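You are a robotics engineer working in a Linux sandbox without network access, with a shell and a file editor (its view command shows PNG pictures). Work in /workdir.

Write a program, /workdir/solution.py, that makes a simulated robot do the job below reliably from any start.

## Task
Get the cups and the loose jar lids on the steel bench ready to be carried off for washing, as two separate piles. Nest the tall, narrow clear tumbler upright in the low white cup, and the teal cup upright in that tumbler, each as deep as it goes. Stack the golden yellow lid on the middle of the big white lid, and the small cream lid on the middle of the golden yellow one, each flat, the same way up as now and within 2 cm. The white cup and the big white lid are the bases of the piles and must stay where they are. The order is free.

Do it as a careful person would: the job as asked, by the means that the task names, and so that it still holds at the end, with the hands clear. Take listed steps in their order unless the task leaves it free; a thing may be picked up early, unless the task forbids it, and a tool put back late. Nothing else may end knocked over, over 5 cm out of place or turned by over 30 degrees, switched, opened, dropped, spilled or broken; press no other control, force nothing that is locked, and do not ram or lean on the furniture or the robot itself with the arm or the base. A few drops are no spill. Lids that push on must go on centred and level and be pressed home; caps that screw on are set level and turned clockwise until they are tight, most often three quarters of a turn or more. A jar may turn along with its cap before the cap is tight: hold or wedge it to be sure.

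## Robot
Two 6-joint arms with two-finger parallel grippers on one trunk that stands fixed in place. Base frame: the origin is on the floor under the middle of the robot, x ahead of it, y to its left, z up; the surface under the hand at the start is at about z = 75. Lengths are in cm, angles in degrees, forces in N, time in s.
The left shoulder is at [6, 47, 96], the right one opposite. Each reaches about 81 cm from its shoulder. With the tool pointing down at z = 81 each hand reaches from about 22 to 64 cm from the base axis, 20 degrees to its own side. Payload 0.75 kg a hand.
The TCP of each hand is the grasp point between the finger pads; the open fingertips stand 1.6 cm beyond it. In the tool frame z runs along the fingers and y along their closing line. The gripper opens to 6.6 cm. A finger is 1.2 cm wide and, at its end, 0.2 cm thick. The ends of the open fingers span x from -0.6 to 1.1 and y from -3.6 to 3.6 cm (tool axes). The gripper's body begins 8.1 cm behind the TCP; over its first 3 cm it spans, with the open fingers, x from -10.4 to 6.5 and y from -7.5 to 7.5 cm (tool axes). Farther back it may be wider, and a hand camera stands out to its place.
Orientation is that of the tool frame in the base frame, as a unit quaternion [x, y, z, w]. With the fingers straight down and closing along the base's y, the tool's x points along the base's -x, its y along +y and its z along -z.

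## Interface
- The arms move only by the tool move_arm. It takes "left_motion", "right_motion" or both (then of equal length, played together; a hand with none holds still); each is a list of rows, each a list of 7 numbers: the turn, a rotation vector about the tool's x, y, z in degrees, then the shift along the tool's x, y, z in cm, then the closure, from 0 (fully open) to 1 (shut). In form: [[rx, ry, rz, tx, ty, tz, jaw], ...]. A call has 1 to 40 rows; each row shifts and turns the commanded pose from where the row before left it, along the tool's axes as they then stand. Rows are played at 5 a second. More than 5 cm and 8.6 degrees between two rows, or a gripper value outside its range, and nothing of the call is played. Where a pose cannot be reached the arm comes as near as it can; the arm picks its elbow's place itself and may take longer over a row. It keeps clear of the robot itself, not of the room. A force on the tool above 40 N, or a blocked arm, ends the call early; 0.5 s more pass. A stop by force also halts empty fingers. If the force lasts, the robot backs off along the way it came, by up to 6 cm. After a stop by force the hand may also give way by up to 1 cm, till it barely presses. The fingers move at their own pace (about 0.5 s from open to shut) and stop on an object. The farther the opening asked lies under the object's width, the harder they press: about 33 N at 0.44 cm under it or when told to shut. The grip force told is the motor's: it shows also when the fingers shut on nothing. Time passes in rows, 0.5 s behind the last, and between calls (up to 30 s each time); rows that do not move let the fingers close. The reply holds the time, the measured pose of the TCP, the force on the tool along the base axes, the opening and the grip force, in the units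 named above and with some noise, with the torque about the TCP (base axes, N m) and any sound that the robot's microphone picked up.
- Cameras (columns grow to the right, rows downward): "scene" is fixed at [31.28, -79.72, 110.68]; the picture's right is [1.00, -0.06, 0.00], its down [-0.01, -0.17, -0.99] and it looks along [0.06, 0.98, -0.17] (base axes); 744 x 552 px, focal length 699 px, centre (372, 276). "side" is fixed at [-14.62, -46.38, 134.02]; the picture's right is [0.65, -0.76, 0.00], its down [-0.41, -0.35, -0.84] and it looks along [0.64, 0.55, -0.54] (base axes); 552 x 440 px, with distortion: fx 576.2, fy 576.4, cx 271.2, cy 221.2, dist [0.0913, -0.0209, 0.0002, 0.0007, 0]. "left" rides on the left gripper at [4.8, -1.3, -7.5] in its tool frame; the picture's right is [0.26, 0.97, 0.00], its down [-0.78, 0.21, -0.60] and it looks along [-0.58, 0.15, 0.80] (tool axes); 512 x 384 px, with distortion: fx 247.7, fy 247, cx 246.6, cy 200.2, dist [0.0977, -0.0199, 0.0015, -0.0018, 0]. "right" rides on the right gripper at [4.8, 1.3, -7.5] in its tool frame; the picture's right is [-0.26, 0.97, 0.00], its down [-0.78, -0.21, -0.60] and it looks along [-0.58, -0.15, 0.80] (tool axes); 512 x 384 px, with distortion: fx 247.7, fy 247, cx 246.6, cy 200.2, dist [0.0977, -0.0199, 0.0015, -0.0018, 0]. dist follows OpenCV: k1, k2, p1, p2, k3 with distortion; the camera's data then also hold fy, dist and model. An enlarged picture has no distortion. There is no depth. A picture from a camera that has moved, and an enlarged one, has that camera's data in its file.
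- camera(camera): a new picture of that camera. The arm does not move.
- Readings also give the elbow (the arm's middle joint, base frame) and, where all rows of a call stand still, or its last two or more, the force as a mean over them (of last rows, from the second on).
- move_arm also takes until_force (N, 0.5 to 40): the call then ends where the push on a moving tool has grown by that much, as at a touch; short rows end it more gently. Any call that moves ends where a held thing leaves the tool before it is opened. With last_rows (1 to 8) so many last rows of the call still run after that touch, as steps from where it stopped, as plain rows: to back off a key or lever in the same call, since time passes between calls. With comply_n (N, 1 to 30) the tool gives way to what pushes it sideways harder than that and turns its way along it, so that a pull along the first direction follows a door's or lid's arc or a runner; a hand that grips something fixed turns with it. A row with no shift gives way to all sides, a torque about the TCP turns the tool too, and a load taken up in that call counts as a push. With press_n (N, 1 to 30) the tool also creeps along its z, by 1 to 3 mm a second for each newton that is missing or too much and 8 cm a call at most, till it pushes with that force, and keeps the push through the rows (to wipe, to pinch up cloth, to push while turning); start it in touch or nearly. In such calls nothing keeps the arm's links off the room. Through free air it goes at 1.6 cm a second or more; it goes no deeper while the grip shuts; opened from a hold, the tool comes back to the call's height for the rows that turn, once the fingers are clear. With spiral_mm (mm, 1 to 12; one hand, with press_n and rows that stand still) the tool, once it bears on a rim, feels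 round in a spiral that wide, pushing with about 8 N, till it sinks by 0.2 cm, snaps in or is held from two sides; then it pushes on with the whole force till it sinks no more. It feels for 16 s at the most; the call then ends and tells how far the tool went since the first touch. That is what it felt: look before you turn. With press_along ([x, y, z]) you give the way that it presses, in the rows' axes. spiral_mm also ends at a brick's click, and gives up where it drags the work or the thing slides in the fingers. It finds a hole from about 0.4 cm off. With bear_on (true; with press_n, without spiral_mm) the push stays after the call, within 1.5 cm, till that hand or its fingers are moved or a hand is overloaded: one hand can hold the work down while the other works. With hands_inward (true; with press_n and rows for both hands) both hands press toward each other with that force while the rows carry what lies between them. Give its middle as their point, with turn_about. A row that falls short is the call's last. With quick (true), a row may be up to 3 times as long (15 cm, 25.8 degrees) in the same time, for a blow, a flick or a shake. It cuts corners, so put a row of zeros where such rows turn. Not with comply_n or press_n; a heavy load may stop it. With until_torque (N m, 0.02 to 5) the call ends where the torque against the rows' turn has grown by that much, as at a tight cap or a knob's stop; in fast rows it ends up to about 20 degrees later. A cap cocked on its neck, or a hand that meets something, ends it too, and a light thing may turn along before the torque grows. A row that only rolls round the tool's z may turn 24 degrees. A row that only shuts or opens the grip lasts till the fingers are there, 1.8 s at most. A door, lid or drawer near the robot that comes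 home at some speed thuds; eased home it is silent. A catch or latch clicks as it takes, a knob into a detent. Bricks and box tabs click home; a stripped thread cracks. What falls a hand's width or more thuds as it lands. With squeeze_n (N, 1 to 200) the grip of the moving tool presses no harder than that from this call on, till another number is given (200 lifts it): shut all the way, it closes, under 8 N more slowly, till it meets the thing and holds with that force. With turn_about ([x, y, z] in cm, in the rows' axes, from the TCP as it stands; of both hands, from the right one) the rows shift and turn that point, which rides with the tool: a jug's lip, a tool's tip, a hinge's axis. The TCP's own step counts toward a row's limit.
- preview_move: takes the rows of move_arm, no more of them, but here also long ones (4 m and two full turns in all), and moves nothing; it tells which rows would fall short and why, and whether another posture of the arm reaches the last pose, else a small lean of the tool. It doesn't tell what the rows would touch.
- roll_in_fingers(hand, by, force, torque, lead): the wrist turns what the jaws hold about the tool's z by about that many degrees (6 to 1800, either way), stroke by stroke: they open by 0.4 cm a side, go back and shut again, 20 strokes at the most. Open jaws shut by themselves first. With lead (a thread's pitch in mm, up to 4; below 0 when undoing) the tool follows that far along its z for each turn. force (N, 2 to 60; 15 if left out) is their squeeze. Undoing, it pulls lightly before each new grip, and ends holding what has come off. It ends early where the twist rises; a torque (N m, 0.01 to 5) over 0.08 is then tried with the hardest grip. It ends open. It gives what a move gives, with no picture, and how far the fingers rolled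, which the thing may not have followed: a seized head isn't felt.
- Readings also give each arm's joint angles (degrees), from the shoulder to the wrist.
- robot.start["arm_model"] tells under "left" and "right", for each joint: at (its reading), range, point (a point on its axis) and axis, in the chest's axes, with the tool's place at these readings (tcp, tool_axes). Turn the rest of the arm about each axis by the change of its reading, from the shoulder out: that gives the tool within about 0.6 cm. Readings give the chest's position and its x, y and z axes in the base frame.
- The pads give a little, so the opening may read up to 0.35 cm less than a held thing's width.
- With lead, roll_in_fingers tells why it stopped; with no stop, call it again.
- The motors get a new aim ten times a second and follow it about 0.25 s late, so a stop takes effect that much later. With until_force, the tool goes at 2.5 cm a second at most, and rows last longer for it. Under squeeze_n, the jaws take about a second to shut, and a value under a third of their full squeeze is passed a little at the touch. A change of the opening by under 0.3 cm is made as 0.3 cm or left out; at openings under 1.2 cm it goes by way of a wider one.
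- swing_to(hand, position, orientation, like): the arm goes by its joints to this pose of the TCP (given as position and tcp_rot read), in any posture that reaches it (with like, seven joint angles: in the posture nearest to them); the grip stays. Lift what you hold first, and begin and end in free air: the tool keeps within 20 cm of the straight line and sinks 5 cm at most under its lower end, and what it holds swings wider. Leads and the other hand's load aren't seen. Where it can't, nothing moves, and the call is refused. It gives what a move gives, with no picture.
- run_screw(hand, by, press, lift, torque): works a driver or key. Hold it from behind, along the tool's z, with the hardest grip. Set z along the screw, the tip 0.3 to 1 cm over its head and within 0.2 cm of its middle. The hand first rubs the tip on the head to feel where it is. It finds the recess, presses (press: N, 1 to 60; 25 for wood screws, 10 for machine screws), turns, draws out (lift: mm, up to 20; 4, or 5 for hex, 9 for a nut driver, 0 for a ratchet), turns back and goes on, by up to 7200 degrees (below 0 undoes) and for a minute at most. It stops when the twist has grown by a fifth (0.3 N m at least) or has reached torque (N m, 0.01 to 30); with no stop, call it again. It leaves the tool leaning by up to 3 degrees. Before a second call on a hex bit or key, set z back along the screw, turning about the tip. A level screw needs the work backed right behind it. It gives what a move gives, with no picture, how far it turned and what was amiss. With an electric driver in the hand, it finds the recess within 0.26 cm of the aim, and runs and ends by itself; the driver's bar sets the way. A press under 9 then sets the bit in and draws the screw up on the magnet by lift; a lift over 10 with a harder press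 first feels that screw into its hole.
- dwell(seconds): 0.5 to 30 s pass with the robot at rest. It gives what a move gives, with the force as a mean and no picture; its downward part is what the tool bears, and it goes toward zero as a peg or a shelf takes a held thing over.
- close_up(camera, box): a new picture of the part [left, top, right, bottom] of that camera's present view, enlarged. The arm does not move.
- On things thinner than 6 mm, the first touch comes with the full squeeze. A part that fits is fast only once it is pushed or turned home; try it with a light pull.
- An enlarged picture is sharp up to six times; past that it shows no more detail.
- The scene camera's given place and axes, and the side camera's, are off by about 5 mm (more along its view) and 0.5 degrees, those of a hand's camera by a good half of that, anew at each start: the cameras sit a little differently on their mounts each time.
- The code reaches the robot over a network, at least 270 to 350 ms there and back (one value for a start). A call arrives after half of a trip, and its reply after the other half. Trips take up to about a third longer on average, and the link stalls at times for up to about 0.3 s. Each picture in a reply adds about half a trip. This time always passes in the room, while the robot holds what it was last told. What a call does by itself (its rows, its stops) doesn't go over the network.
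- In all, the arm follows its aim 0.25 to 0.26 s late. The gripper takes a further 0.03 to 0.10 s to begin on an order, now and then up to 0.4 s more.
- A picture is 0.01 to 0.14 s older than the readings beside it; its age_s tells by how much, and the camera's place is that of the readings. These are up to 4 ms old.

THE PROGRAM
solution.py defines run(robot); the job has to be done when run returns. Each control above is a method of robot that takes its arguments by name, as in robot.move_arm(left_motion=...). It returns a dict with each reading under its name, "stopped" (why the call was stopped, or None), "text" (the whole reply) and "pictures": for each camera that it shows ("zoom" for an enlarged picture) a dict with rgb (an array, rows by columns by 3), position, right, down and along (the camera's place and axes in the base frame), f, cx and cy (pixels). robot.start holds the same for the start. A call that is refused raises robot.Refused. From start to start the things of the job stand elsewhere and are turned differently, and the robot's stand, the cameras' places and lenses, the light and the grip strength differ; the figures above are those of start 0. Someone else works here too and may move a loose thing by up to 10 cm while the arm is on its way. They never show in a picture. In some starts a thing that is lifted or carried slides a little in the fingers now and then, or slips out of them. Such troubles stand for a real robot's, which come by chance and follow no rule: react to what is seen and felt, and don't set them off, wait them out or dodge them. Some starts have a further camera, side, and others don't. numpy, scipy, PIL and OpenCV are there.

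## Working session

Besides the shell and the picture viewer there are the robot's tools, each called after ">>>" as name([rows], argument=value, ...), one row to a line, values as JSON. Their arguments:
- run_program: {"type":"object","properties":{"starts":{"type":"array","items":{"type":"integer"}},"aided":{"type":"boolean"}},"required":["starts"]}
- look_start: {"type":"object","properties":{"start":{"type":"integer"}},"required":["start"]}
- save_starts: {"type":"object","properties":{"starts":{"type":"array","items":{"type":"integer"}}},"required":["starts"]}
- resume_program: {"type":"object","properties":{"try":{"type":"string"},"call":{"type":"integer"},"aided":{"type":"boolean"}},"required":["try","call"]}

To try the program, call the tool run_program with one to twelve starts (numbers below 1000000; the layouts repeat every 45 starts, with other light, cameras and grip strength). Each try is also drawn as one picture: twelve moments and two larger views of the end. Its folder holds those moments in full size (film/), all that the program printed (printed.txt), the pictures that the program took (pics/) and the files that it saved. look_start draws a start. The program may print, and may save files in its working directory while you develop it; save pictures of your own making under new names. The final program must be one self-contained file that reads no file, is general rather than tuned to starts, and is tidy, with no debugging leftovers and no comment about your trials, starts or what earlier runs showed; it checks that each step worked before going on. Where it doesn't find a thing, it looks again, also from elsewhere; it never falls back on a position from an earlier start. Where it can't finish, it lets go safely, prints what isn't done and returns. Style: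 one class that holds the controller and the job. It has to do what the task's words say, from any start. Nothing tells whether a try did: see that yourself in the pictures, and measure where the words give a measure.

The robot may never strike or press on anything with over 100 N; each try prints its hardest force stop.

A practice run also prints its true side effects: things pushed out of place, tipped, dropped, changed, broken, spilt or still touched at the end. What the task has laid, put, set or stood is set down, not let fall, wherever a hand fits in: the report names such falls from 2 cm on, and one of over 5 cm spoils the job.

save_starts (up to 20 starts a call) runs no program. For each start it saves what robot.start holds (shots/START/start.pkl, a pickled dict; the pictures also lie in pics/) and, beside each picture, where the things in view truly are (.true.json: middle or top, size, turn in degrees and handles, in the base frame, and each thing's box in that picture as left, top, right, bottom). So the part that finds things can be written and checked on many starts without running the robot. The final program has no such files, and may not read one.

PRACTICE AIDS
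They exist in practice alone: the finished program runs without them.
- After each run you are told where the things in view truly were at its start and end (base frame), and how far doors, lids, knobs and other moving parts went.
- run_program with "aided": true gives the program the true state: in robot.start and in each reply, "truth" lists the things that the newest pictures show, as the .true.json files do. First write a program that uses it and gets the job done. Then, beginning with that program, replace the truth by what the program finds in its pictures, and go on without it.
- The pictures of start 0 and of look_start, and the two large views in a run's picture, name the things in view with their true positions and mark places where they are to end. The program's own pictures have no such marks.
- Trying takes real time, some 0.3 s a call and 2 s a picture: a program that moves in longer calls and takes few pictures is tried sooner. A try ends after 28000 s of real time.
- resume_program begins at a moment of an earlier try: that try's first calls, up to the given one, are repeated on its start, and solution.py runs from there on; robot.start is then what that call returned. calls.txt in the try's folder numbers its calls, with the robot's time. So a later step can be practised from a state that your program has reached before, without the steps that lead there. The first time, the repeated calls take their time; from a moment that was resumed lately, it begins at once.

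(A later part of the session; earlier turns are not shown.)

```bash
cd /workdir && cat src/p2_arm.py src/p2b_adjust.py src/p3_plan.py
```

```text
# -------------------------------------------------------------------- arms

HANDS = ("right", "left")
OPENING = 6.6
TIP = 1.6   # the fingertips beyond the TCP
LINK_TO_TOOL = np.array([[0.0, 0, 1], [0, 1, 0], [-1, 0, 0]])


def tool_axes(heading, tilt):
    """Fingers down, swung forward by `tilt`, facing `heading` (degrees)."""
    return about(2, np.radians(heading)) @ about(1, np.radians(90 - tilt)) @ LINK_TO_TOOL


def forward(arm, q):
    """Tool place and axes, elbow and wrist for joint angles q (radians; may hold many sets)."""
    base = about(2, q[..., 0])
    elbow = arm.shoulder + arm.upper * (base @ about(1, q[..., 1]))[..., 0]
    link = base @ about(1, q[..., 1] + q[..., 2])
    wrist = elbow + arm.fore * link[..., 0]
    axes = link @ about(0, q[..., 3]) @ about(1, q[..., 4]) @ about(0, q[..., 5]) @ LINK_TO_TOOL
    return wrist + arm.tool * axes[..., 2], axes, elbow, wrist


def inverse(arm, place, axes):
    """Joint angles for a tool pose, elbow up; out of reach, the elbow comes out straight."""
    d = place - arm.tool * axes[..., 2] - arm.shoulder
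    bend = np.arccos(np.clip((norm(d) ** 2 - arm.upper ** 2 - arm.fore ** 2) / (2 * arm.upper * arm.fore), -1, 1))
    heading = np.arctan2(d[..., 1], d[..., 0])
    pitch = (-np.arctan2(d[..., 2], norm(d[..., :2]))
             - np.arctan2(arm.fore * np.sin(bend), arm.upper + arm.fore * np.cos(bend)))
    w = transposed(about(2, heading) @ about(1, pitch + bend)) @ axes @ LINK_TO_TOOL.T
    return np.stack([heading, pitch, bend, np.arctan2(w[..., 1, 0], -w[..., 2, 0]),
                     np.arccos(np.clip(w[..., 0, 0], -1, 1)), np.arctan2(w[..., 0, 1], w[..., 0, 2])], -1)


def lag(arm, q, way):
    """How far the soft joints trail their commands at q, by weight and by friction against `way`."""
    _, axes, _, wrist = forward(arm, q)
    reach = norm((wrist + 8 * axes[:, 2] - arm.shoulder)[:2]) / 50
    weight = np.array([0, 0.43 - 1.84 * reach, -0.33, 0, -0.1, 0])
    friction = np.array([0.14, 0.39 + 0.79 * reach, 0.35, 0.15, 0.21, 0.2])
    return np.radians(weight + way * friction)


def resting_command(arm):
    """The commanded pose that would hold an arm where it is."""
    return forward(arm, arm.read + lag(arm, arm.read, 0))[:2]


def read_pose(reply, hand):
    return np.array(reply[hand + "_position"], float), Rotation.from_quat(reply[hand + "_tcp_rot"]).as_matrix()


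def make_arm(start, hand):
    model = start["arm_model"][hand]
    point = np.array(model["point"], float)
    arm = SimpleNamespace(
        hand=hand, side=1 if hand == "left" else -1, shoulder=point[1] + start["chest position"],
        upper=norm(point[3] - point[1]), fore=norm(point[5] - point[3]), tool=norm(model["tcp"] - point[5]),
        trim=np.zeros(3), closure=0.0, width=start[hand + "_width"])
    arm.read = inverse(arm, *read_pose(start, hand))
    arm.command = resting_command(arm)

    # The joints' ranges, less the stretched elbow and the stretched wrist, where control is poor.
    joints = [0, 1, 3, 4, 5, 6]
    zero = (np.radians(model["at"])[joints] - arm.read) * [0, 1, 1, 0, 1, 0]
    arm.low, arm.high = np.radians(model["range"])[joints].T - zero
    arm.low[[2, 4]] = np.radians([16, 8])
    return arm


def make_camera(start, name, arm):
    """A camera's given place and axes (a hand's: in its tool frame) and the errors to be learned.

    Its value holds the errors: six joint offsets, then the camera's shift and turn on its mount.
    """
    view = make_view(start["pictures"][name])
    place, axes = read_pose(start, name) if arm else (np.zeros(3), np.eye(3))
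    doubt = np.repeat([np.radians(3), np.radians(3), 0.3, np.radians(0.35)] if arm else
                      [1e-6, 1e-6, 0.6, np.radians(0.5)], 3)
    view.eye, view.axes = axes.T @ (view.eye - place), view.axes @ axes
    return SimpleNamespace(arm=arm, given=view, value=np.zeros(12), guess=np.zeros(12), doubt=doubt)


def camera_pose(camera, error, reads):
    eye, axes = camera.given.eye + error[..., 6:9], camera.given.axes @ turn(error[..., 9:])
    if not camera.arm:
        return eye, axes
    place, tool = forward(camera.arm, reads[camera.arm.hand] + error[..., :6])[:2]
    return place + apply(tool, eye), axes @ transposed(tool)


def line(start, end, step, degrees):
    """Poses from just after `start` to `end`, evenly along a straight line."""
    swing = Rotation.from_matrix(end[1] @ start[1].T).as_rotvec()
    count = max(1, int(np.ceil(max(norm(end[0] - start[0]) / step, np.degrees(norm(swing)) / degrees))))
    share = np.arange(1, count + 1)[:, None] / count
    return start[0] + share * (end[0] - start[0]), turn(share * swing) @ start[1]


def rows_between(start, end, closure):
    """The rows of move_arm that lead from one commanded pose to the next."""
    rows, (place, axes) = [], start
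    for to_place, to_axes in zip(*line(start, end, 4.9, 8.5)):
        swing = Rotation.from_matrix(axes.T @ to_axes).as_rotvec(degrees=True)
        rows.append([*map(float, swing), *map(float, axes.T @ (to_place - place)), float(closure)])
        place, axes = to_place, to_axes
    return rows


# ------------------------------------------------------------- calibration

STANDING = (20.0, 0.02, 0.1)   # how freely a mark may shift (cm), rise (cm) and tilt (degrees)
LAID = (1.0, 1.0, 4.0)
HELD = (1.0, 1.0, 6.0)
FALLEN = (1.0, 1.0, 10.0)


def make_mark(shape, foot, axis, freedom, arm=None):
    """A thing's foot and axis for as long as it does not move; with an arm, in that tool's frame."""
    doubt = np.array([freedom[0], freedom[0], freedom[1]] + [np.radians(freedom[2])] * 3)
    return SimpleNamespace(shape=shape, arm=arm, freedom=freedom, value=np.r_[foot, axis], guess=np.r_[foot, axis],
                           doubt=doubt, fits=[])


def misses(cameras, marks, values):
    """By how many standard deviations each sighting is missed, for many sets of values at once."""
    errors = {name: values[:, 12 * i:12 * i + 12] for i, name in enumerate(cameras)}
    poses, found = {}, []
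    for mark, value in zip(marks, np.split(values[:, 12 * len(cameras):], len(marks), 1)):
        for fit in mark.fits:
            shot, axis = fit.shot, unit(value[:, 3:])
            middle = value[:, :3] + mark.shape.height / 2 * axis
            if mark.arm:
                place, tool = forward(mark.arm, shot.reads[mark.arm.hand] + errors[mark.arm.hand][:, :6])[:2]
                middle, axis = place + apply(tool, middle), apply(tool, axis)
            if id(shot) not in poses:
                poses[id(shot)] = camera_pose(cameras[shot.camera], errors[shot.camera], shot.reads)
            eye, axes = poses[id(shot)]
            back = fit.axes.T @ axes
            miss = np.c_[fit.eye + apply(back, middle - eye) - fit.middle, apply(back, axis) @ fit.swings.T]
            found.append((miss - fit.beyond) @ fit.weights.T)
    return np.stack(found, 1)


def adjust(cameras, marks):
    """Solve for the cameras' and joints' errors and the marks together; stray sightings count little."""
    unknowns = [*cameras.values(), *marks]
    value, guess, doubt = (np.concatenate([getattr(u, key) for u in unknowns]) for key in ("value", "guess", "doubt"))
    nudges = 1e-5 * np.eye(len(value) + 1, len(value), -1)
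    for tolerance in (40, 15, 6, 3, 3):
        miss = misses(cameras, marks, value + nudges)
        miss = (miss / np.hypot(1, norm(miss[0]) / tolerance)[:, None]).reshape(len(miss), -1)
        slopes = (miss[1:] - miss[0]) / 1e-5 * doubt[:, None]
        pull = slopes @ miss[0] + (value - guess) / doubt
        value -= doubt * np.linalg.solve(slopes @ slopes.T + np.eye(len(value)), pull)
    for unknown, part in zip(unknowns, np.split(value, np.cumsum([len(u.value) for u in unknowns]))):
        unknown.value = part


# ---------------------------------------------------------------- planning

Solid = namedtuple("Solid", "middle half axis")   # a box, or with an axis a cylinder along it
ROOM = 3.0            # clearance beyond which a path is no better (cm)
FINGER_BALLS = 20
PINCH = {TUMBLER: 3.0, TEAL_CUP: 2.3}   # how far the fingers reach over the rim
LID_CLEAR = 0.25      # of the fingertips over a lid's underside
HOVER = {GOLD_LID: 1.5, CREAM_LID: 1.5, TUMBLER: 2.8, TEAL_CUP: 2.8}   # of a load, which may slide, over other things


def appliances(polisher, nozzles):
    """The polisher, the dryer, the wall behind them and the clutter beyond them."""
    parts = [(polisher, (-0.2, -0.8, -0.5), (9.8, 10, 10), None), (polisher, (-0.2, -15.5, 1.5), (7.5, 4.8, 7.5), 1),
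             (polisher, (30.8, 0, 0), (20, 200, 200), None), (polisher, (-10, 46, -0.5), (30, 30, 9), None),
             (polisher, (13, 53, 0), (20, 30, 31), None), (nozzles, (0, 0, 0.5), (6.2, 10, 4), None),
             (nozzles, (7.4, 0, -6.5), (4.5, 15.7, 12.5), None), (nozzles, (-11.1, 0, -19), (15, 14, 1.3), None),
             (nozzles, (0, -50, -19), (35, 30, 15), None)]
    return [Solid(anchor + shift, np.array(half, float), axis) for anchor, shift, half, axis in parts]


def solid_of(shape, foot, axis):
    """An upright cylinder that holds a thing."""
    half, lean = shape.height / 2, norm(axis[:2])
    radius = np.hypot(shape.r_top, half * lean)
    return Solid(foot + half * axis, np.array([radius, radius, half * axis[2] + shape.r_top * lean]), 2)


def distance_to(solids, points):
    nearest = np.full(points.shape[:-1], np.inf)
    for middle, half, axis in solids:
        out = np.abs(points - middle)
        if axis is None:
            out -= half
        else:
            out = np.stack([norm(np.delete(out, axis, -1)) - half[axis - 1], out[..., axis] - half[axis]], -1)
        nearest = np.minimum(nearest, norm(np.maximum(out, 0)) + np.minimum(out.max(-1), 0))
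    return nearest


def arm_balls(arm, q, width):
    """Middles and radii of balls that cover the fingers, the rest of the hand and the forearm."""
    balls = [(x, side * (width / 2 + 0.1 * (TIP - z) + radius), z, radius)
             for z, half, radius in ((1.3, 0.4, 0.3), (0, 0.7, 0.5), (-1.6, 1, 0.85), (-3.2, 1.2, 1.2), (-5, 1.4, 1.5))
             for side in (-1, 1) for x in (-half, half)]
    balls += [(x, y, -8.6, 1.9) for x in (-1.2, 1.2) for y in (-6, -3, 0, 3, 6)]
    balls += [(5, -1.3 * arm.side, -8.2, 1.8), (0, 0, -12, 3.6), (0, 0, -16, 3.6), (-5, 0, -11.5, 2.5),
              (-9.2, -1.6, -10.5, 3), (-9.2, 1.6, -10.5, 3)]
    balls = np.array(balls)
    place, axes, elbow, wrist = forward(arm, q)
    hand = place[..., None, :] + balls[:, :3] @ transposed(axes)
    forearm = wrist[..., None, :] + np.linspace(0, 1, 6)[:, None] * (elbow - wrist)[..., None, :]
    return np.concatenate([hand, forearm], -2), np.r_[balls[:, 3], np.full(6, 3.8)]


def rim_points(shape, foot, axis):
    """Points round a thing's foot, waist and top."""
    share, angle = (v[:, None] for v in combinations((0, 0.5, 1), np.arange(8) * np.pi / 4))
    spokes = np.c_[np.cos(angle), np.sin(angle)] @ square_to(axis)
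    return foot + share * shape.height * axis + (shape.r_foot + share * (shape.r_top - shape.r_foot)) * spokes


def clearance(space, q, width):
    """The room (cm) that the arm has at q; nearness to a joint's limit counts as lack of room."""
    arm = space.arm
    middles, radii = arm_balls(arm, q, width)
    room = (distance_to(space.solids, middles) - radii).min(-1)
    room = np.minimum(room, (middles[..., 2] - radii - BENCH)[..., FINGER_BALLS:].min(-1))
    others, other_radii = space.other_arm
    apart = norm(middles[..., FINGER_BALLS::3, None, :] - others[::3]) - radii[FINGER_BALLS::3, None] - other_radii[::3]
    slack = np.minimum(q - space.offset - arm.low, arm.high - q + space.offset).min(-1)
    return np.minimum(np.minimum(room, apart.min((-1, -2)) - 4), np.degrees(slack) / 3)


def grip_width(shape):
    return shape.wall or 2 * shape.r_top


def grips(arm, shape):
    """Whether the shut fingers stand as far apart as they do on this thing."""
    return arm.closure == 1 and arm.width > 0.08 and abs(arm.width - grip_width(shape)) < 0.7


def lies(axis):
    return axis[2] < 0.7


def grasp_poses(space, shape, foot, axis, rise):
    """Ways to take a thing, lift it by `rise` and turn it upright; the best come first.

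    A cup is pinched by its wall, a lid is gripped across its middle.
    """
    arm, lying = space.arm, lies(axis)
    swerve, tilt, side = combinations(np.arange(-180, 180, 7.5) if lying else np.arange(-90, 91, 15.0),
                                      np.arange(-60, 61, 5.0) if lying else np.arange(0, 51, 5.0),
                                      (-1, 1) if shape.wall else 0)
    heading, own = bearing(foot - arm.shoulder) + swerve, turn_between(UP, axis)
    _, closing, pointing = (own[2] @ tool_axes(heading, tilt)).T
    usable = (np.abs(closing) < 0.2) & (pointing < -0.35)   # the fingers close level and come from above
    heading, swerve, tilt, side = heading[usable], swerve[usable], tilt[usable], side[usable]
    slope, level, righted = np.radians(tilt)[:, None], tool_axes(heading, 0 * tilt), tool_axes(heading, tilt)
    if shape.wall:
        tip = ((shape.height - PINCH[shape] * np.cos(slope)) * UP + side[:, None] * (shape.r_top - 0.3) * level[..., 1]
               - 0.6 * PINCH[shape] * np.sin(slope) * level[..., 0])
    else:
        tip = (LID_CLEAR + 0.6 * np.sin(slope)) * UP - 0.3 * np.tan(slope) * level[..., 0]
    place, axes = foot + (tip - TIP * righted[..., 2]) @ own.T, own @ righted
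    poses = [(place, axes), (place + 3 * axis, axes), (look_place(place, axes), axes)]
    poses += [(place + rise * UP, turn_between(UP, unit(share * axis + (1 - share) * UP)) @ righted)
              for share in (np.linspace(0, 1, 5) if lying else [0])]
    room = np.min([clearance(space, inverse(arm, *pose), OPENING) for pose in poses], 0)
    room = np.minimum(room, ROOM)
    cost = 0.03 * np.abs(tilt) + 0.004 * np.abs(swerve)
    stand_off = (1.3 + PINCH.get(shape, shape.height)) * axis
    return [SimpleNamespace(arm=arm, place=place[i], axes=axes[i], stand_off=stand_off, room=room[i], cost=cost[i],
                            lifted=(place[i] + rise * UP, righted[i])) for i in np.argsort(cost - room)[:25]]


def waist_grasps(space, foot, axis):
    """The tool poses with room that grip a lying cup across its narrow end, the steepest first."""
    heading, tilt, roll = combinations(bearing(axis) + np.array([0, 180]), np.arange(-45, 46, 15), range(-24, 25, 12))
    axes = turn(np.radians(roll)[:, None] * axis) @ tool_axes(heading, tilt)
    places = foot + 2 * axis - 0.7 * axes[..., 2]
    stops = np.array([places, places + 4 * UP, look_place(places, axes)])
    room = clearance(space, inverse(space.arm, stops, axes), OPENING).min(0)
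    order = np.argsort(axes[:, 2, 2] - 0.2 * np.minimum(room, 2))
    order = order[room[order] > 0.3][:8]
    return places[order], axes[order]


def turning_grasp(space, shape, foot, axis, grasps, spot, yaw):
    """Of the grasps across a lying cup, the best for laying its foot on a spot, turned by `yaw`."""
    share = np.r_[0, np.linspace(0, 1, 7), 1]
    feet = foot + share[:, None] * (spot + shape.r_foot * UP - foot)
    feet[1:-1] += 2 * UP
    swings = about(2, np.radians(yaw * share))
    places, axes = feet[:, None] + (grasps[0] - foot) @ transposed(swings), swings[:, None] @ grasps[1]
    room = clearance(space, inverse(space.arm, places, axes), OPENING).min(0)
    load = feet[2:, None] + (rim_points(shape, foot, axis) - foot) @ transposed(swings[2:])
    best = np.argmax(np.minimum(room, 2))
    return SimpleNamespace(arm=space.arm, place=places[0, best], axes=axes[0, best], stand_off=4 * UP,
                           room=min(room[best], distance_to(space.solids, load).min()),
                           path=list(zip(places[1:, best], axes[1:, best])), laid=(feet[-1], swings[-1] @ axis))


def look_place(place, axes):
    """Where the hand waits before a grasp, with the thing in its camera's sight."""
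    return place + 4 * UP - 5 * axes[..., 2]


def carry_path(space, shape, start, grip, goal, over):
    """The best way to bring a held thing upright to the foot place `goal`.

    `grip` is its foot and axis in the tool frame and `over` the solid it is to hover over.
    Returns the poses up to the hover, the room and the cost.
    """
    arm, (place, axes) = space.arm, start
    axes = turn_between(axes @ grip[1], UP) @ axes
    foot = place + start[1] @ grip[0]
    hover = np.r_[goal[:2], over.middle[2] + over.half[2] + HOVER[shape]]

    def poses(feet, yaw):
        turned = about(2, np.radians(yaw + 0 * feet[..., 0])) @ axes
        return feet - turned @ grip[0], turned

    yaws = np.arange(-120, 121, 15.0)
    ends = np.array([goal, hover, goal + 4 * UP])[:, None] + 0 * yaws[:, None]
    end_room = np.minimum(clearance(space, inverse(arm, *poses(ends, yaws)), OPENING).min(0), ROOM)
    choice, share, aside, extra = combinations(np.argsort(0.004 * np.abs(yaws) - end_room)[:4],
                                               (0, 0.3, 0.6), (0, -7, 7), (0, 3, 7, 12))
    height = np.maximum(hover[2], foot[2]) + extra
    via = foot + share[:, None] * (hover - foot) + aside[:, None] * unit(np.cross(UP, hover - foot))
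    via[:, 2] = height
    feet = np.stack([foot + 0 * via, via, hover + (height - hover[2])[:, None] * UP, hover + 0 * via], 1)
    yaw = yaws[choice, None] * np.stack([0 * share, share, 1 + 0 * share, 1 + 0 * share], 1)
    blend = np.array([np.interp(np.r_[0.25:1:4j, 1.15:2:7j], range(4), row) for row in np.eye(4)]).T
    places, turned = poses(blend @ feet, yaw @ blend.T)
    room = clearance(space, inverse(arm, places, turned), grip_width(shape)).min(1)
    load = (blend @ feet)[..., None, :] + rim_points(shape, np.zeros(3), UP)
    load_room = distance_to(space.solids + [over], load).min((1, 2))
    room = np.minimum(np.minimum(room, end_room[choice]), load_room * ROOM / HOVER[shape])
    cost = 0.004 * np.abs(yaws[choice]) + 0.08 * extra + 0.03 * np.abs(aside) + 0.2 * np.abs(share - 0.3)
    best = np.argmax(room - cost)
    return SimpleNamespace(poses=list(zip(*poses(feet[best, 1:], yaw[best, 1:]))), room=room[best], cost=cost[best])


def lookout(camera, place, target):
    """The pose at a place from which a hand's camera has a target in sight, clear of its fingers."""
    axes = tool_axes(0, 0)
    for _ in range(3):
        sight = target - place - axes @ camera.given.eye
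        axes = tool_axes(bearing(sight), max(angle_between(sight, -UP) - 12, 0))
    return place, axes


def free_route(space, start, goal):
    """Joint angles that lead an empty hand from start to goal, over whatever lies between, and the room."""
    arm, best = space.arm, None

    def raised(q, rise):
        place, axes = forward(arm, q)[:2]
        return inverse(arm, place + rise * (UP + 0.4 * unit((arm.shoulder - place) * [1, 1, 0])), axes)

    for first, last in zip(*combinations((0, 5, 11, 18), (0, 5, 11, 18))):
        stops, path = [start, raised(start, first), raised(goal, last), goal], []
        for a, b in zip(stops, stops[1:]):
            count = int(np.degrees(np.abs(b - a).max()) / 3.5 + 0.99)
            path += list(np.linspace(a, b, count + 1)[1:])
        path = np.array(path or [goal])
        room = np.minimum(clearance(space, path, OPENING), 2 * ROOM)
        worth = room.min() + 0.2 * room.mean() - 0.02 * (first + last)
        if best is None or worth > best[0]:
            best = worth, path, room.min()
    return best[1:]
```

```bash
cd /workdir && sed -n 1,400p src/p4_job.py
```

```text
# --------------------------------------------------------------------- job

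WORK_AREA = np.array([46.0, -5.0, BENCH])
WORK_SIZE = (28, 32)
SURVEY_ROUNDS = (     # x, y to the hand's own side, z, heading inward, tilt
    ((40, 12, 105, 70, 5), (30, 17, 103, -8, 8), (27, 26, 108, 45, 20)),
    ((32, 14, 108, 20, 10), (30, 20, 110, -25, 35), (30, 26, 110, 15, 35)))
CHANCE = 0.42         # the support that an outline finds among mere clutter
SEATED = 0.5          # how far over its seat a thing may be seen and yet be home (cm)
ELBOW_ROOM = 17       # how near a neighbour may hinder the hand at a thing (cm)
TRIES = 7             # setbacks and detours after which a thing is left undone


class Job:
    """A step that goes wrong raises RuntimeError; the job then backs off, looks anew and plans anew."""

    def __init__(self, robot):
        self.robot = robot
        self.troubles = (RuntimeError, ValueError, LookupError, cv2.error, robot.Refused)
        self.arms = {hand: make_arm(robot.start, hand) for hand in HANDS}
        self.cameras = {name: make_camera(robot.start, name, self.arms.get(name)) for name in robot.start["pictures"]}
        self.marks = {}       # where each thing is now
        self.past = []        # where things were before; their sightings still tell the cameras' errors
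        self.fixtures = []
        self.stats = []   #dbg
        self.setbacks = dict.fromkeys([*THINGS, None], 0)

    def say(self, *words):   #dbg
        pass   #dbg
#dbg
    # ---- what is where

    def joints(self, arm):
        return arm.read + self.cameras[arm.hand].value[:6]

    def pose(self, arm):
        return forward(arm, self.joints(arm))[:2]

    def other(self, arm):
        return self.arms["left" if arm.hand == "right" else "right"]

    def where(self, shape):
        """A thing's foot and axis."""
        mark = self.marks[shape]
        place, axes = self.pose(mark.arm) if mark.arm else (0.0, np.eye(3))
        return place + axes @ mark.value[:3], axes @ unit(mark.value[3:])

    def foot(self, shape):
        return self.where(shape)[0]

    def held(self):
        return next((shape for shape, mark in self.marks.items() if mark.arm), None)

    def pile(self, shape):
        """The things that share a thing's place on the bench, itself included, from the bottom up."""
        loose = [] if self.marks[shape].arm else [s for s, mark in self.marks.items() if not mark.arm]
        near = [s for s in loose if norm((self.foot(s) - self.foot(shape))[:2]) < max(s.r_top, shape.r_top)]
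        return sorted(near, key=lambda s: self.foot(s)[2]) or [shape]

    def under(self, shape):
        """The things that a thing stands or hovers on or in."""
        offsets = {s: self.foot(s) - self.foot(shape) for s in self.marks}
        return [s for s, off in offsets.items() if off[2] < -0.2 and norm(off[:2]) < s.r_top + shape.r_foot]

    def ground(self, shape):
        """The height of the highest thing under a thing."""
        return max([BENCH] + [self.foot(s)[2] + s.height for s in self.under(shape)])

    def nested(self, shape):
        """Whether a thing is the teal cup, well down in the tumbler."""
        return shape == TEAL_CUP and TUMBLER in self.under(shape) and self.over_seat(shape) < 4

    def goal(self, shape):
        foot, axis = self.where(BASE_OF[shape])
        return foot + SEAT[shape] * axis

    def over_seat(self, shape):
        return (self.foot(shape) - self.goal(shape))[2]

    def placed(self, shape):
        """Whether a thing stands straight in or on its base, and so does all beneath it."""
        if shape not in self.marks or self.marks[shape].arm:
            return False
        if shape not in BASE_OF:
            return True
        if not self.placed(BASE_OF[shape]):
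            return False
        foot, axis = self.where(shape)
        return (norm((foot - self.goal(shape))[:2]) < 1.0 and angle_between(axis, UP) < 7
                and abs(self.over_seat(shape)) < SEATED + LET_GO[shape])

    def forget(self, shape):
        mark = self.marks.pop(shape, None)
        if mark and mark.fits and not mark.arm:
            self.past = self.past[:20] + [mark]

    def mark(self, shape, foot, axis, freedom, arm=None):
        """Begin a new mark for a thing that has moved or may have."""
        self.forget(shape)
        if arm:
            place, axes = self.pose(arm)
            foot, axis = axes.T @ (foot - place), axes.T @ axis
        self.marks[shape] = make_mark(shape, foot, axis, freedom, arm)

    def adjust(self):
        adjust(self.cameras, self.past + list(self.marks.values()))

    def solids(self, *left_out):
        return self.fixtures + [solid_of(s, *self.where(s)) for s in self.marks if s not in left_out]

    def space(self, arm, *left_out, other_joints=None):
        other = self.other(arm)
        other_joints = self.joints(other) if other_joints is None else other_joints
        return SimpleNamespace(arm=arm, offset=self.cameras[arm.hand].value[:6], solids=self.solids(*left_out),
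                               other_arm=arm_balls(other, other_joints, OPENING))

    # ---- looking

    def picture(self, name, focus=()):
        """A new view from a camera, enlarged round the things in `focus`; None if they are out of its sight."""
        camera = self.cameras[name]
        if focus:
            whole = SimpleNamespace(**vars(camera.given))
            whole.eye, whole.axes = camera_pose(camera, camera.value, {h: a.read for h, a in self.arms.items()})
            points = np.concatenate([rim_points(s, *self.where(s)) for s in focus])
            pixels = project(whole, points)
            if in_picture(whole, pixels).mean() < 0.3:
                return None
            margin, size = 2.5 * pixels_per_cm(whole, points.mean(0)), whole.image.shape[1::-1]
            box = np.clip([pixels.min(0) - margin, pixels.max(0) + margin], 0, size)
            picture = self.robot.close_up(camera=name, box=[int(v) for v in box.ravel()])["pictures"]["zoom"]
        else:
            picture = self.robot.camera(camera=name)["pictures"][name]
        view = make_view(picture)
        if camera.arm:
            axes = view.axes.T @ camera.given.axes
            camera.arm.read = inverse(camera.arm, view.eye - axes @ camera.given.eye, axes)
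            view.dark = dark_parts(view.image)
        view.shot = SimpleNamespace(camera=name, reads={hand: arm.read for hand, arm in self.arms.items()},
                                    widths={hand: arm.width for hand, arm in self.arms.items()})
        return view

    def aim(self, view):
        """Put a view where its camera truly was, as far as that is known by now."""
        camera = self.cameras[view.shot.camera]
        view.eye, view.axes = camera_pose(camera, camera.value, view.shot.reads)
        return view

    def slack(self, camera):
        """How far off (cm) a camera may still show things."""
        marks = self.past + list(self.marks.values())
        count = sum(fit.shot.camera == camera for mark in marks for fit in mark.fits)
        return 0.35 + (2.0 if camera in HANDS else 0.8) / (1 + count)

    def screen(self, view, shape):
        """A test for points of a thing that the arms or other things hide in a view."""
        solids, shot, balls = self.solids(shape, TUMBLER), view.shot, []
        for hand, arm in self.arms.items():
            q = shot.reads[hand] + self.cameras[hand].value[:6]
            balls.append((np.linspace(arm.shoulder, forward(arm, q)[2], 6), np.full(6, 4.0)))
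            if hand != shot.camera:
                balls.append(arm_balls(arm, q, shot.widths[hand]))
        middles, radii = (np.concatenate(part) for part in zip(*balls))
        steps = np.r_[0.5:9:0.6, 9:50:2.0]

        def hidden(points):
            way, far = unit(view.eye - points), norm(view.eye - points)[:, None]
            on_the_way = points[:, None] + np.minimum(steps, far)[..., None] * way[:, None]
            to_ball = middles - points[:, None]
            along = np.clip((to_ball * way[:, None]).sum(-1), 0, far)
            blocked = (distance_to(solids, on_the_way) < -0.25).any(1)
            blocked |= (norm(to_ball - along[..., None] * way[:, None]) < radii).any(1)
            if shot.camera in HANDS:
                blocked |= sample(view.dark, project(view, points)[:, None])[:, 0] > 0
            return blocked
        return hidden

    def fit(self, view, shape, foot, axis, freedom=(0, 0, 0), judged=(0, 1, 2)):
        """A thing's outline fitted in a view, with its merit: positive where it is likely there.

        `judged` names the parts of its colour that have to be right.
        """
        slack, hidden = self.slack(view.shot.camera), self.screen(view, shape)
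        fit = fit_outline(view, shape, foot, axis, np.hypot(np.array([1, 0.6, 1.5]) * slack, freedom), hidden)
        if not fit or fit.seen < 0.25:
            return None
        colour = colour_of(view, shape, fit, hidden)
        right_colour = all(shape.colour[i][0] <= colour[i] <= shape.colour[i][1] for i in judged)
        fit.colour, fit.telling = colour, 3 - len(judged)   #dbg
        fit.merit = fit.seen * ((fit.support if right_colour else 0.25) - CHANCE)
        fit.good = right_colour and fit.support > 0.5
        return fit

    def search(self, shape, views, near, radius, freedom=STANDING, axes=(UP,)):
        """Find a thing at the place on which the views agree best. Tells whether it did."""
        standing, fits = freedom is STANDING, []
        give = (0, 0, 0) if standing else freedom
        on_base = [(self.goal(shape), UP)] if not standing and BASE_OF.get(shape) in self.marks else []
        for view in views:
            guesses = candidates(self.aim(view), shape, near, radius, axes, self.fixtures) + on_base
            fits += [self.fit(view, shape, foot, axis, give) for foot, axis in guesses]
        fits = sorted((fit for fit in fits if fit and fit.good), key=lambda fit: -fit.merit)
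        others, tried, best = self.solids(shape, self.held()), [], SimpleNamespace(merit=0.3, fits=[])
        for lead in fits[:16 if standing else 40]:
            middle, axis = lead.middle, lead.axis
            if standing:
                sight, axis = middle - lead.eye, UP
                middle = lead.eye + sight * (BENCH + shape.height / 2 - lead.eye[2]) / sight[2]
            foot = middle - shape.height / 2 * axis
            taken = standing and distance_to(others, foot + 0.5 * UP) < shape.r_foot - 1.5
            if taken or any(norm(foot - place) < 1 for place in tried):
                continue
            tried.append(foot)
            group = []
            for view in views:
                reach = 2 * (self.slack(view.shot.camera) + self.slack(lead.shot.camera))
                close = [fit for fit in fits if fit.shot is view.shot and angle_between(fit.axis, axis) < 12
                         and norm(np.cross(unit(fit.middle - view.eye), middle - view.eye)) < reach]
                group.append(close[0] if close else self.fit(view, shape, foot, axis, np.divide(give, 2)))
            merit = sum(fit.merit for fit in group if fit)
            group = [fit for fit in group if fit and fit.good]
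            self.say("  hypothesis", shape.name, foot, axis, merit, len(group))
            if merit > best.merit and len(group) >= 2:
                best = SimpleNamespace(merit=merit, fits=group, foot=foot, axis=axis)
        if best.fits:
            self.mark(shape, best.foot, best.axis, freedom)
            self.marks[shape].fits = best.fits
            self.adjust()
        return bool(best.fits)

    def follow(self, shape, views, closely):
        """Fit a thing where it should be. Tells whether it is there, or None if the views cannot tell.

        A small shift of the thing is believed only if it is watched `closely`.
        """
        mark, (foot, axis) = self.marks[shape], self.where(shape)
        freedom = (0, 0, 0) if mark.fits else np.minimum(mark.freedom, HELD)
        covered = self.nested(shape) or any(shape in self.under(s) for s in self.marks)
        judged = () if covered else (1, 2)
        fits = [fit for view in views if (fit := self.fit(self.aim(view), shape, foot, axis, freedom, judged))]
        good = [fit for fit in fits if fit.good]
        self.stats += [(shape.name, f.shot.camera, f.support, f.seen, f.colour, f.telling, bool(mark.arm), closely) for f in fits]   #dbg
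        self.say("  follow", shape.name, *[f"{f.shot.camera}:{f.support:.2f}/{f.seen:.2f}{'' if f.good else '!'}" for f in fits])
        if not good or sum(fit.merit for fit in fits) < 0:
            return False if sum(fit.seen for fit in fits) > 0.8 else None
        if mark.fits:
            slopes = np.concatenate([fit.weights[:, :2] for fit in good])
            off = np.concatenate([fit.weights @ (np.r_[fit.middle - foot - shape.height / 2 * axis, 0, 0] + fit.beyond)
                                  for fit in good])
            shift = np.linalg.solve(slopes.T @ slopes + 4 * np.eye(2), slopes.T @ off)
            if norm(shift) > 0.5:
                self.say("  shifted", shape.name, shift, closely)
                if not closely:
                    return True
                self.mark(shape, foot + np.r_[shift, 0], axis, mark.freedom)
        self.marks[shape].fits += good
        return True

    def follow_slide(self, shape, views):
        """Fit a held thing that has slid or swung far in the fingers. Tells what follow() does."""
        arm, (foot, axis) = self.marks[shape].arm, self.where(shape)
        place, axes = self.pose(arm)
        swings = turn(np.radians([0, -12, 12, -24, 24])[:, None] * axes[:, 1])
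        guesses = [(place + swing @ (foot - place) - drop * UP, swing @ axis) for swing in swings for drop in (0, 1.5)]
        merits = [sum(fit.merit for view in views if (fit := self.fit(view, shape, *guess, HELD, (1, 2))))
                  for guess in guesses]
        self.say("SLIDE", shape.name, np.array(merits))
        if max(merits) < 0.2:
            return False
        self.mark(shape, *guesses[np.argmax(merits)], HELD, arm)
        return self.follow(shape, views, True)

    def look(self, *focus):
        """Take new pictures and bring the marks up to date. Returns what follow() says of each thing."""
        if held := self.held():
            self.mark(held, *self.where(held), HELD, self.marks[held].arm)
        watched = [s for shape in focus for s in self.pile(shape)]
        views = [self.picture(name, watched if name in HANDS else list(self.marks)) for name in self.cameras]
        views = [view for view in views if view]
        self.views = views   #dbg
        piles, before = {s: self.pile(s) for s in self.marks}, {s: self.foot(s) for s in self.marks}
        there = {s: self.follow(s, views, s in watched) for s, pile in piles.items() if s not in pile[1:-1]}
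        if held and not there[held]:
            there[held] = self.follow_slide(held, views)
        self.adjust()

        # A thing within a pile goes with the cup that is nested in it, or else with its base.
        for shape, pile in piles.items():
            if shape in pile[1:-1]:
                guide, origin = (pile[-1], shape) if self.nested(pile[-1]) else (pile[0], pile[0])
                shift = (self.foot(guide) - before[origin]) * [1, 1, 0]
                if norm(shift) > 0.3:
                    self.say("  rides", shape.name, shift)
                    self.mark(shape, before[shape] + shift, UP, LAID)
        return there

    def check(self, *focus):
        """Look, and make sure that the things in `focus` are seen and that no other has gone elsewhere."""
        for shape, seen in self.look(*focus).items():
            if shape in focus and not seen:
                raise RuntimeError(f"the {shape.name} is not seen where it should be")
            if seen is False and self.pile(shape) == [shape]:
                before = self.foot(shape)
                views = [self.picture(name) for name in self.cameras]
                if self.search(shape, views, np.r_[before[:2], BENCH], 13) and norm(self.foot(shape) - before) > 1:
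                    raise RuntimeError(f"the {shape.name} has been moved")

    def find(self, shape, near):
        """Search for a thing that may have fallen: near a place, all over the bench, then from other poses."""
        def anywhere(views):
            return (self.search(shape, views, WORK_AREA, WORK_SIZE, FALLEN)
                    or shape in PINCH and self.search(shape, views, WORK_AREA, WORK_SIZE, FALLEN, lying_axes(shape)))

        self.forget(shape)
        near, views = np.r_[near[:2], BENCH], [self.picture(name) for name in self.cameras]
        if self.search(shape, views, near, 13, FALLEN) or anywhere(views):
            return
        for offset in ((-16, 12, 27), (-6, 18, 30), (-20, 5, 31)):
            for arm in self.arms.values():
                place = np.maximum(near + np.array(offset) * [1, arm.side, 1], [22, -np.inf, 0])
                pose = lookout(self.cameras[arm.hand], place, near)
                if not arm.closure and self.route(arm, pose)[1] > 2:
                    self.travel(arm, pose)
                    views.append(self.picture(arm.hand))
                    self.travel(arm, self.post(arm, near, near))
            if anywhere(views[-6:]):
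                return
        self.say("NOT FOUND", shape.name)

    def find_missing(self, last_seen):
        for shape in (WHITE_CUP, WHITE_LID, *BASE_OF):
            if shape not in self.marks:
                self.find(shape, last_seen.get(shape, WORK_AREA))

    def survey(self):
        """Look over the bench from several poses, find everything and learn the arms' errors."""
        for arm in sorted(self.arms.values(), key=lambda arm: arm.side * self.pose(arm)[0][1]):
            place, axes = self.pose(arm)
            self.glide(arm, [(np.r_[place[:2], max(place[2], 110)], axes)], 4)
            self.swing(arm, np.array([27, 20 * arm.side, 110.0]), tool_axes(-30 * arm.side, 0))
        views = [self.picture(name) for name in self.cameras]
        for poses in SURVEY_ROUNDS:
            for arm, (x, y, z, heading, tilt) in product(self.arms.values(), poses):
                self.glide(arm, [(np.array([x, y * arm.side, z]), tool_axes(-heading * arm.side, tilt))], 4)
                views.append(self.picture(arm.hand))
            for shape in THINGS:
                if shape not in self.marks:
                    self.search(shape, views, WORK_AREA, WORK_SIZE)
            polisher = find_block([self.aim(view) for view in views], (-15, 14), (8.5, 8.5, 9), BENCH + 10.5)
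            nozzles = find_block(views, (18, 36), (4, 8, 3), BENCH + 19)
            if polisher is not None and nozzles is not None and len(self.marks) == len(THINGS):
                break
        if polisher is None or nozzles is None:
            raise RuntimeError("the appliances next to the cups are not seen")
        self.fixtures = appliances(polisher, nozzles)
        for shape, mark in self.marks.items():
            fits = [self.fit(view, shape, *self.where(shape)) for view in views]
            mark.fits = [fit for fit in fits if fit and fit.good] or mark.fits
        self.adjust()
        self.views = views   #dbg
        self.find_missing({})

    # ---- moving

    def note(self, reply):
        """Take in the readings after a move."""
        self.reply = reply   #dbg
        for hand, arm in self.arms.items():
            arm.read, arm.width = inverse(arm, *read_pose(reply, hand)), reply[hand + "_width"]
        if reply["stopped"]:
            self.say("STOPPED", [(s.name, self.foot(s)) for s in self.marks if self.marks[s].arm], reply.get("sound"), reply["text"].split("\n")[-1][:150])
            raise RuntimeError(f"a move was stopped: {reply['stopped']}")

    def swing(self, arm, place, axes):
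        """Go to a read pose by the robot's own path; afterwards the commanded pose is known exactly."""
        orientation = Rotation.from_matrix(axes).as_quat().tolist()
        self.note(self.robot.swing_to(hand=arm.hand, position=place.tolist(), orientation=orientation,
                                      like=self.robot.start[arm.hand + "_joint angles"]))
        arm.command, arm.trim = (place, axes), np.zeros(3)

    def drive(self, arm, path, free=True):
        """Lead an arm through true joint angles, aiming past each by what weight and friction take off.

        In `free` air, what the move misses by corrects the next.
        """
        aims, way, last = [], np.zeros(6), arm.read
        for q in path - self.cameras[arm.hand].value[:6]:
            turning = np.abs(q - last) > np.radians(0.08)
            way, last = np.where(turning, np.sign(q - last), way), np.where(turning, q, last)
            aims.append(q + lag(arm, q, way))
        rows = []
        for aim in aims + [aims[-1], aims[-1], q + lag(arm, q, 0)]:
            place, axes = forward(arm, aim)[:2]
            rows += rows_between(arm.command, (place + arm.trim, axes), arm.closure)
            arm.command = place + arm.trim, axes
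        try:
            for first in range(0, len(rows), 40):
                self.note(self.robot.move_arm(**{arm.hand + "_motion": rows[first:first + 40]}))
```

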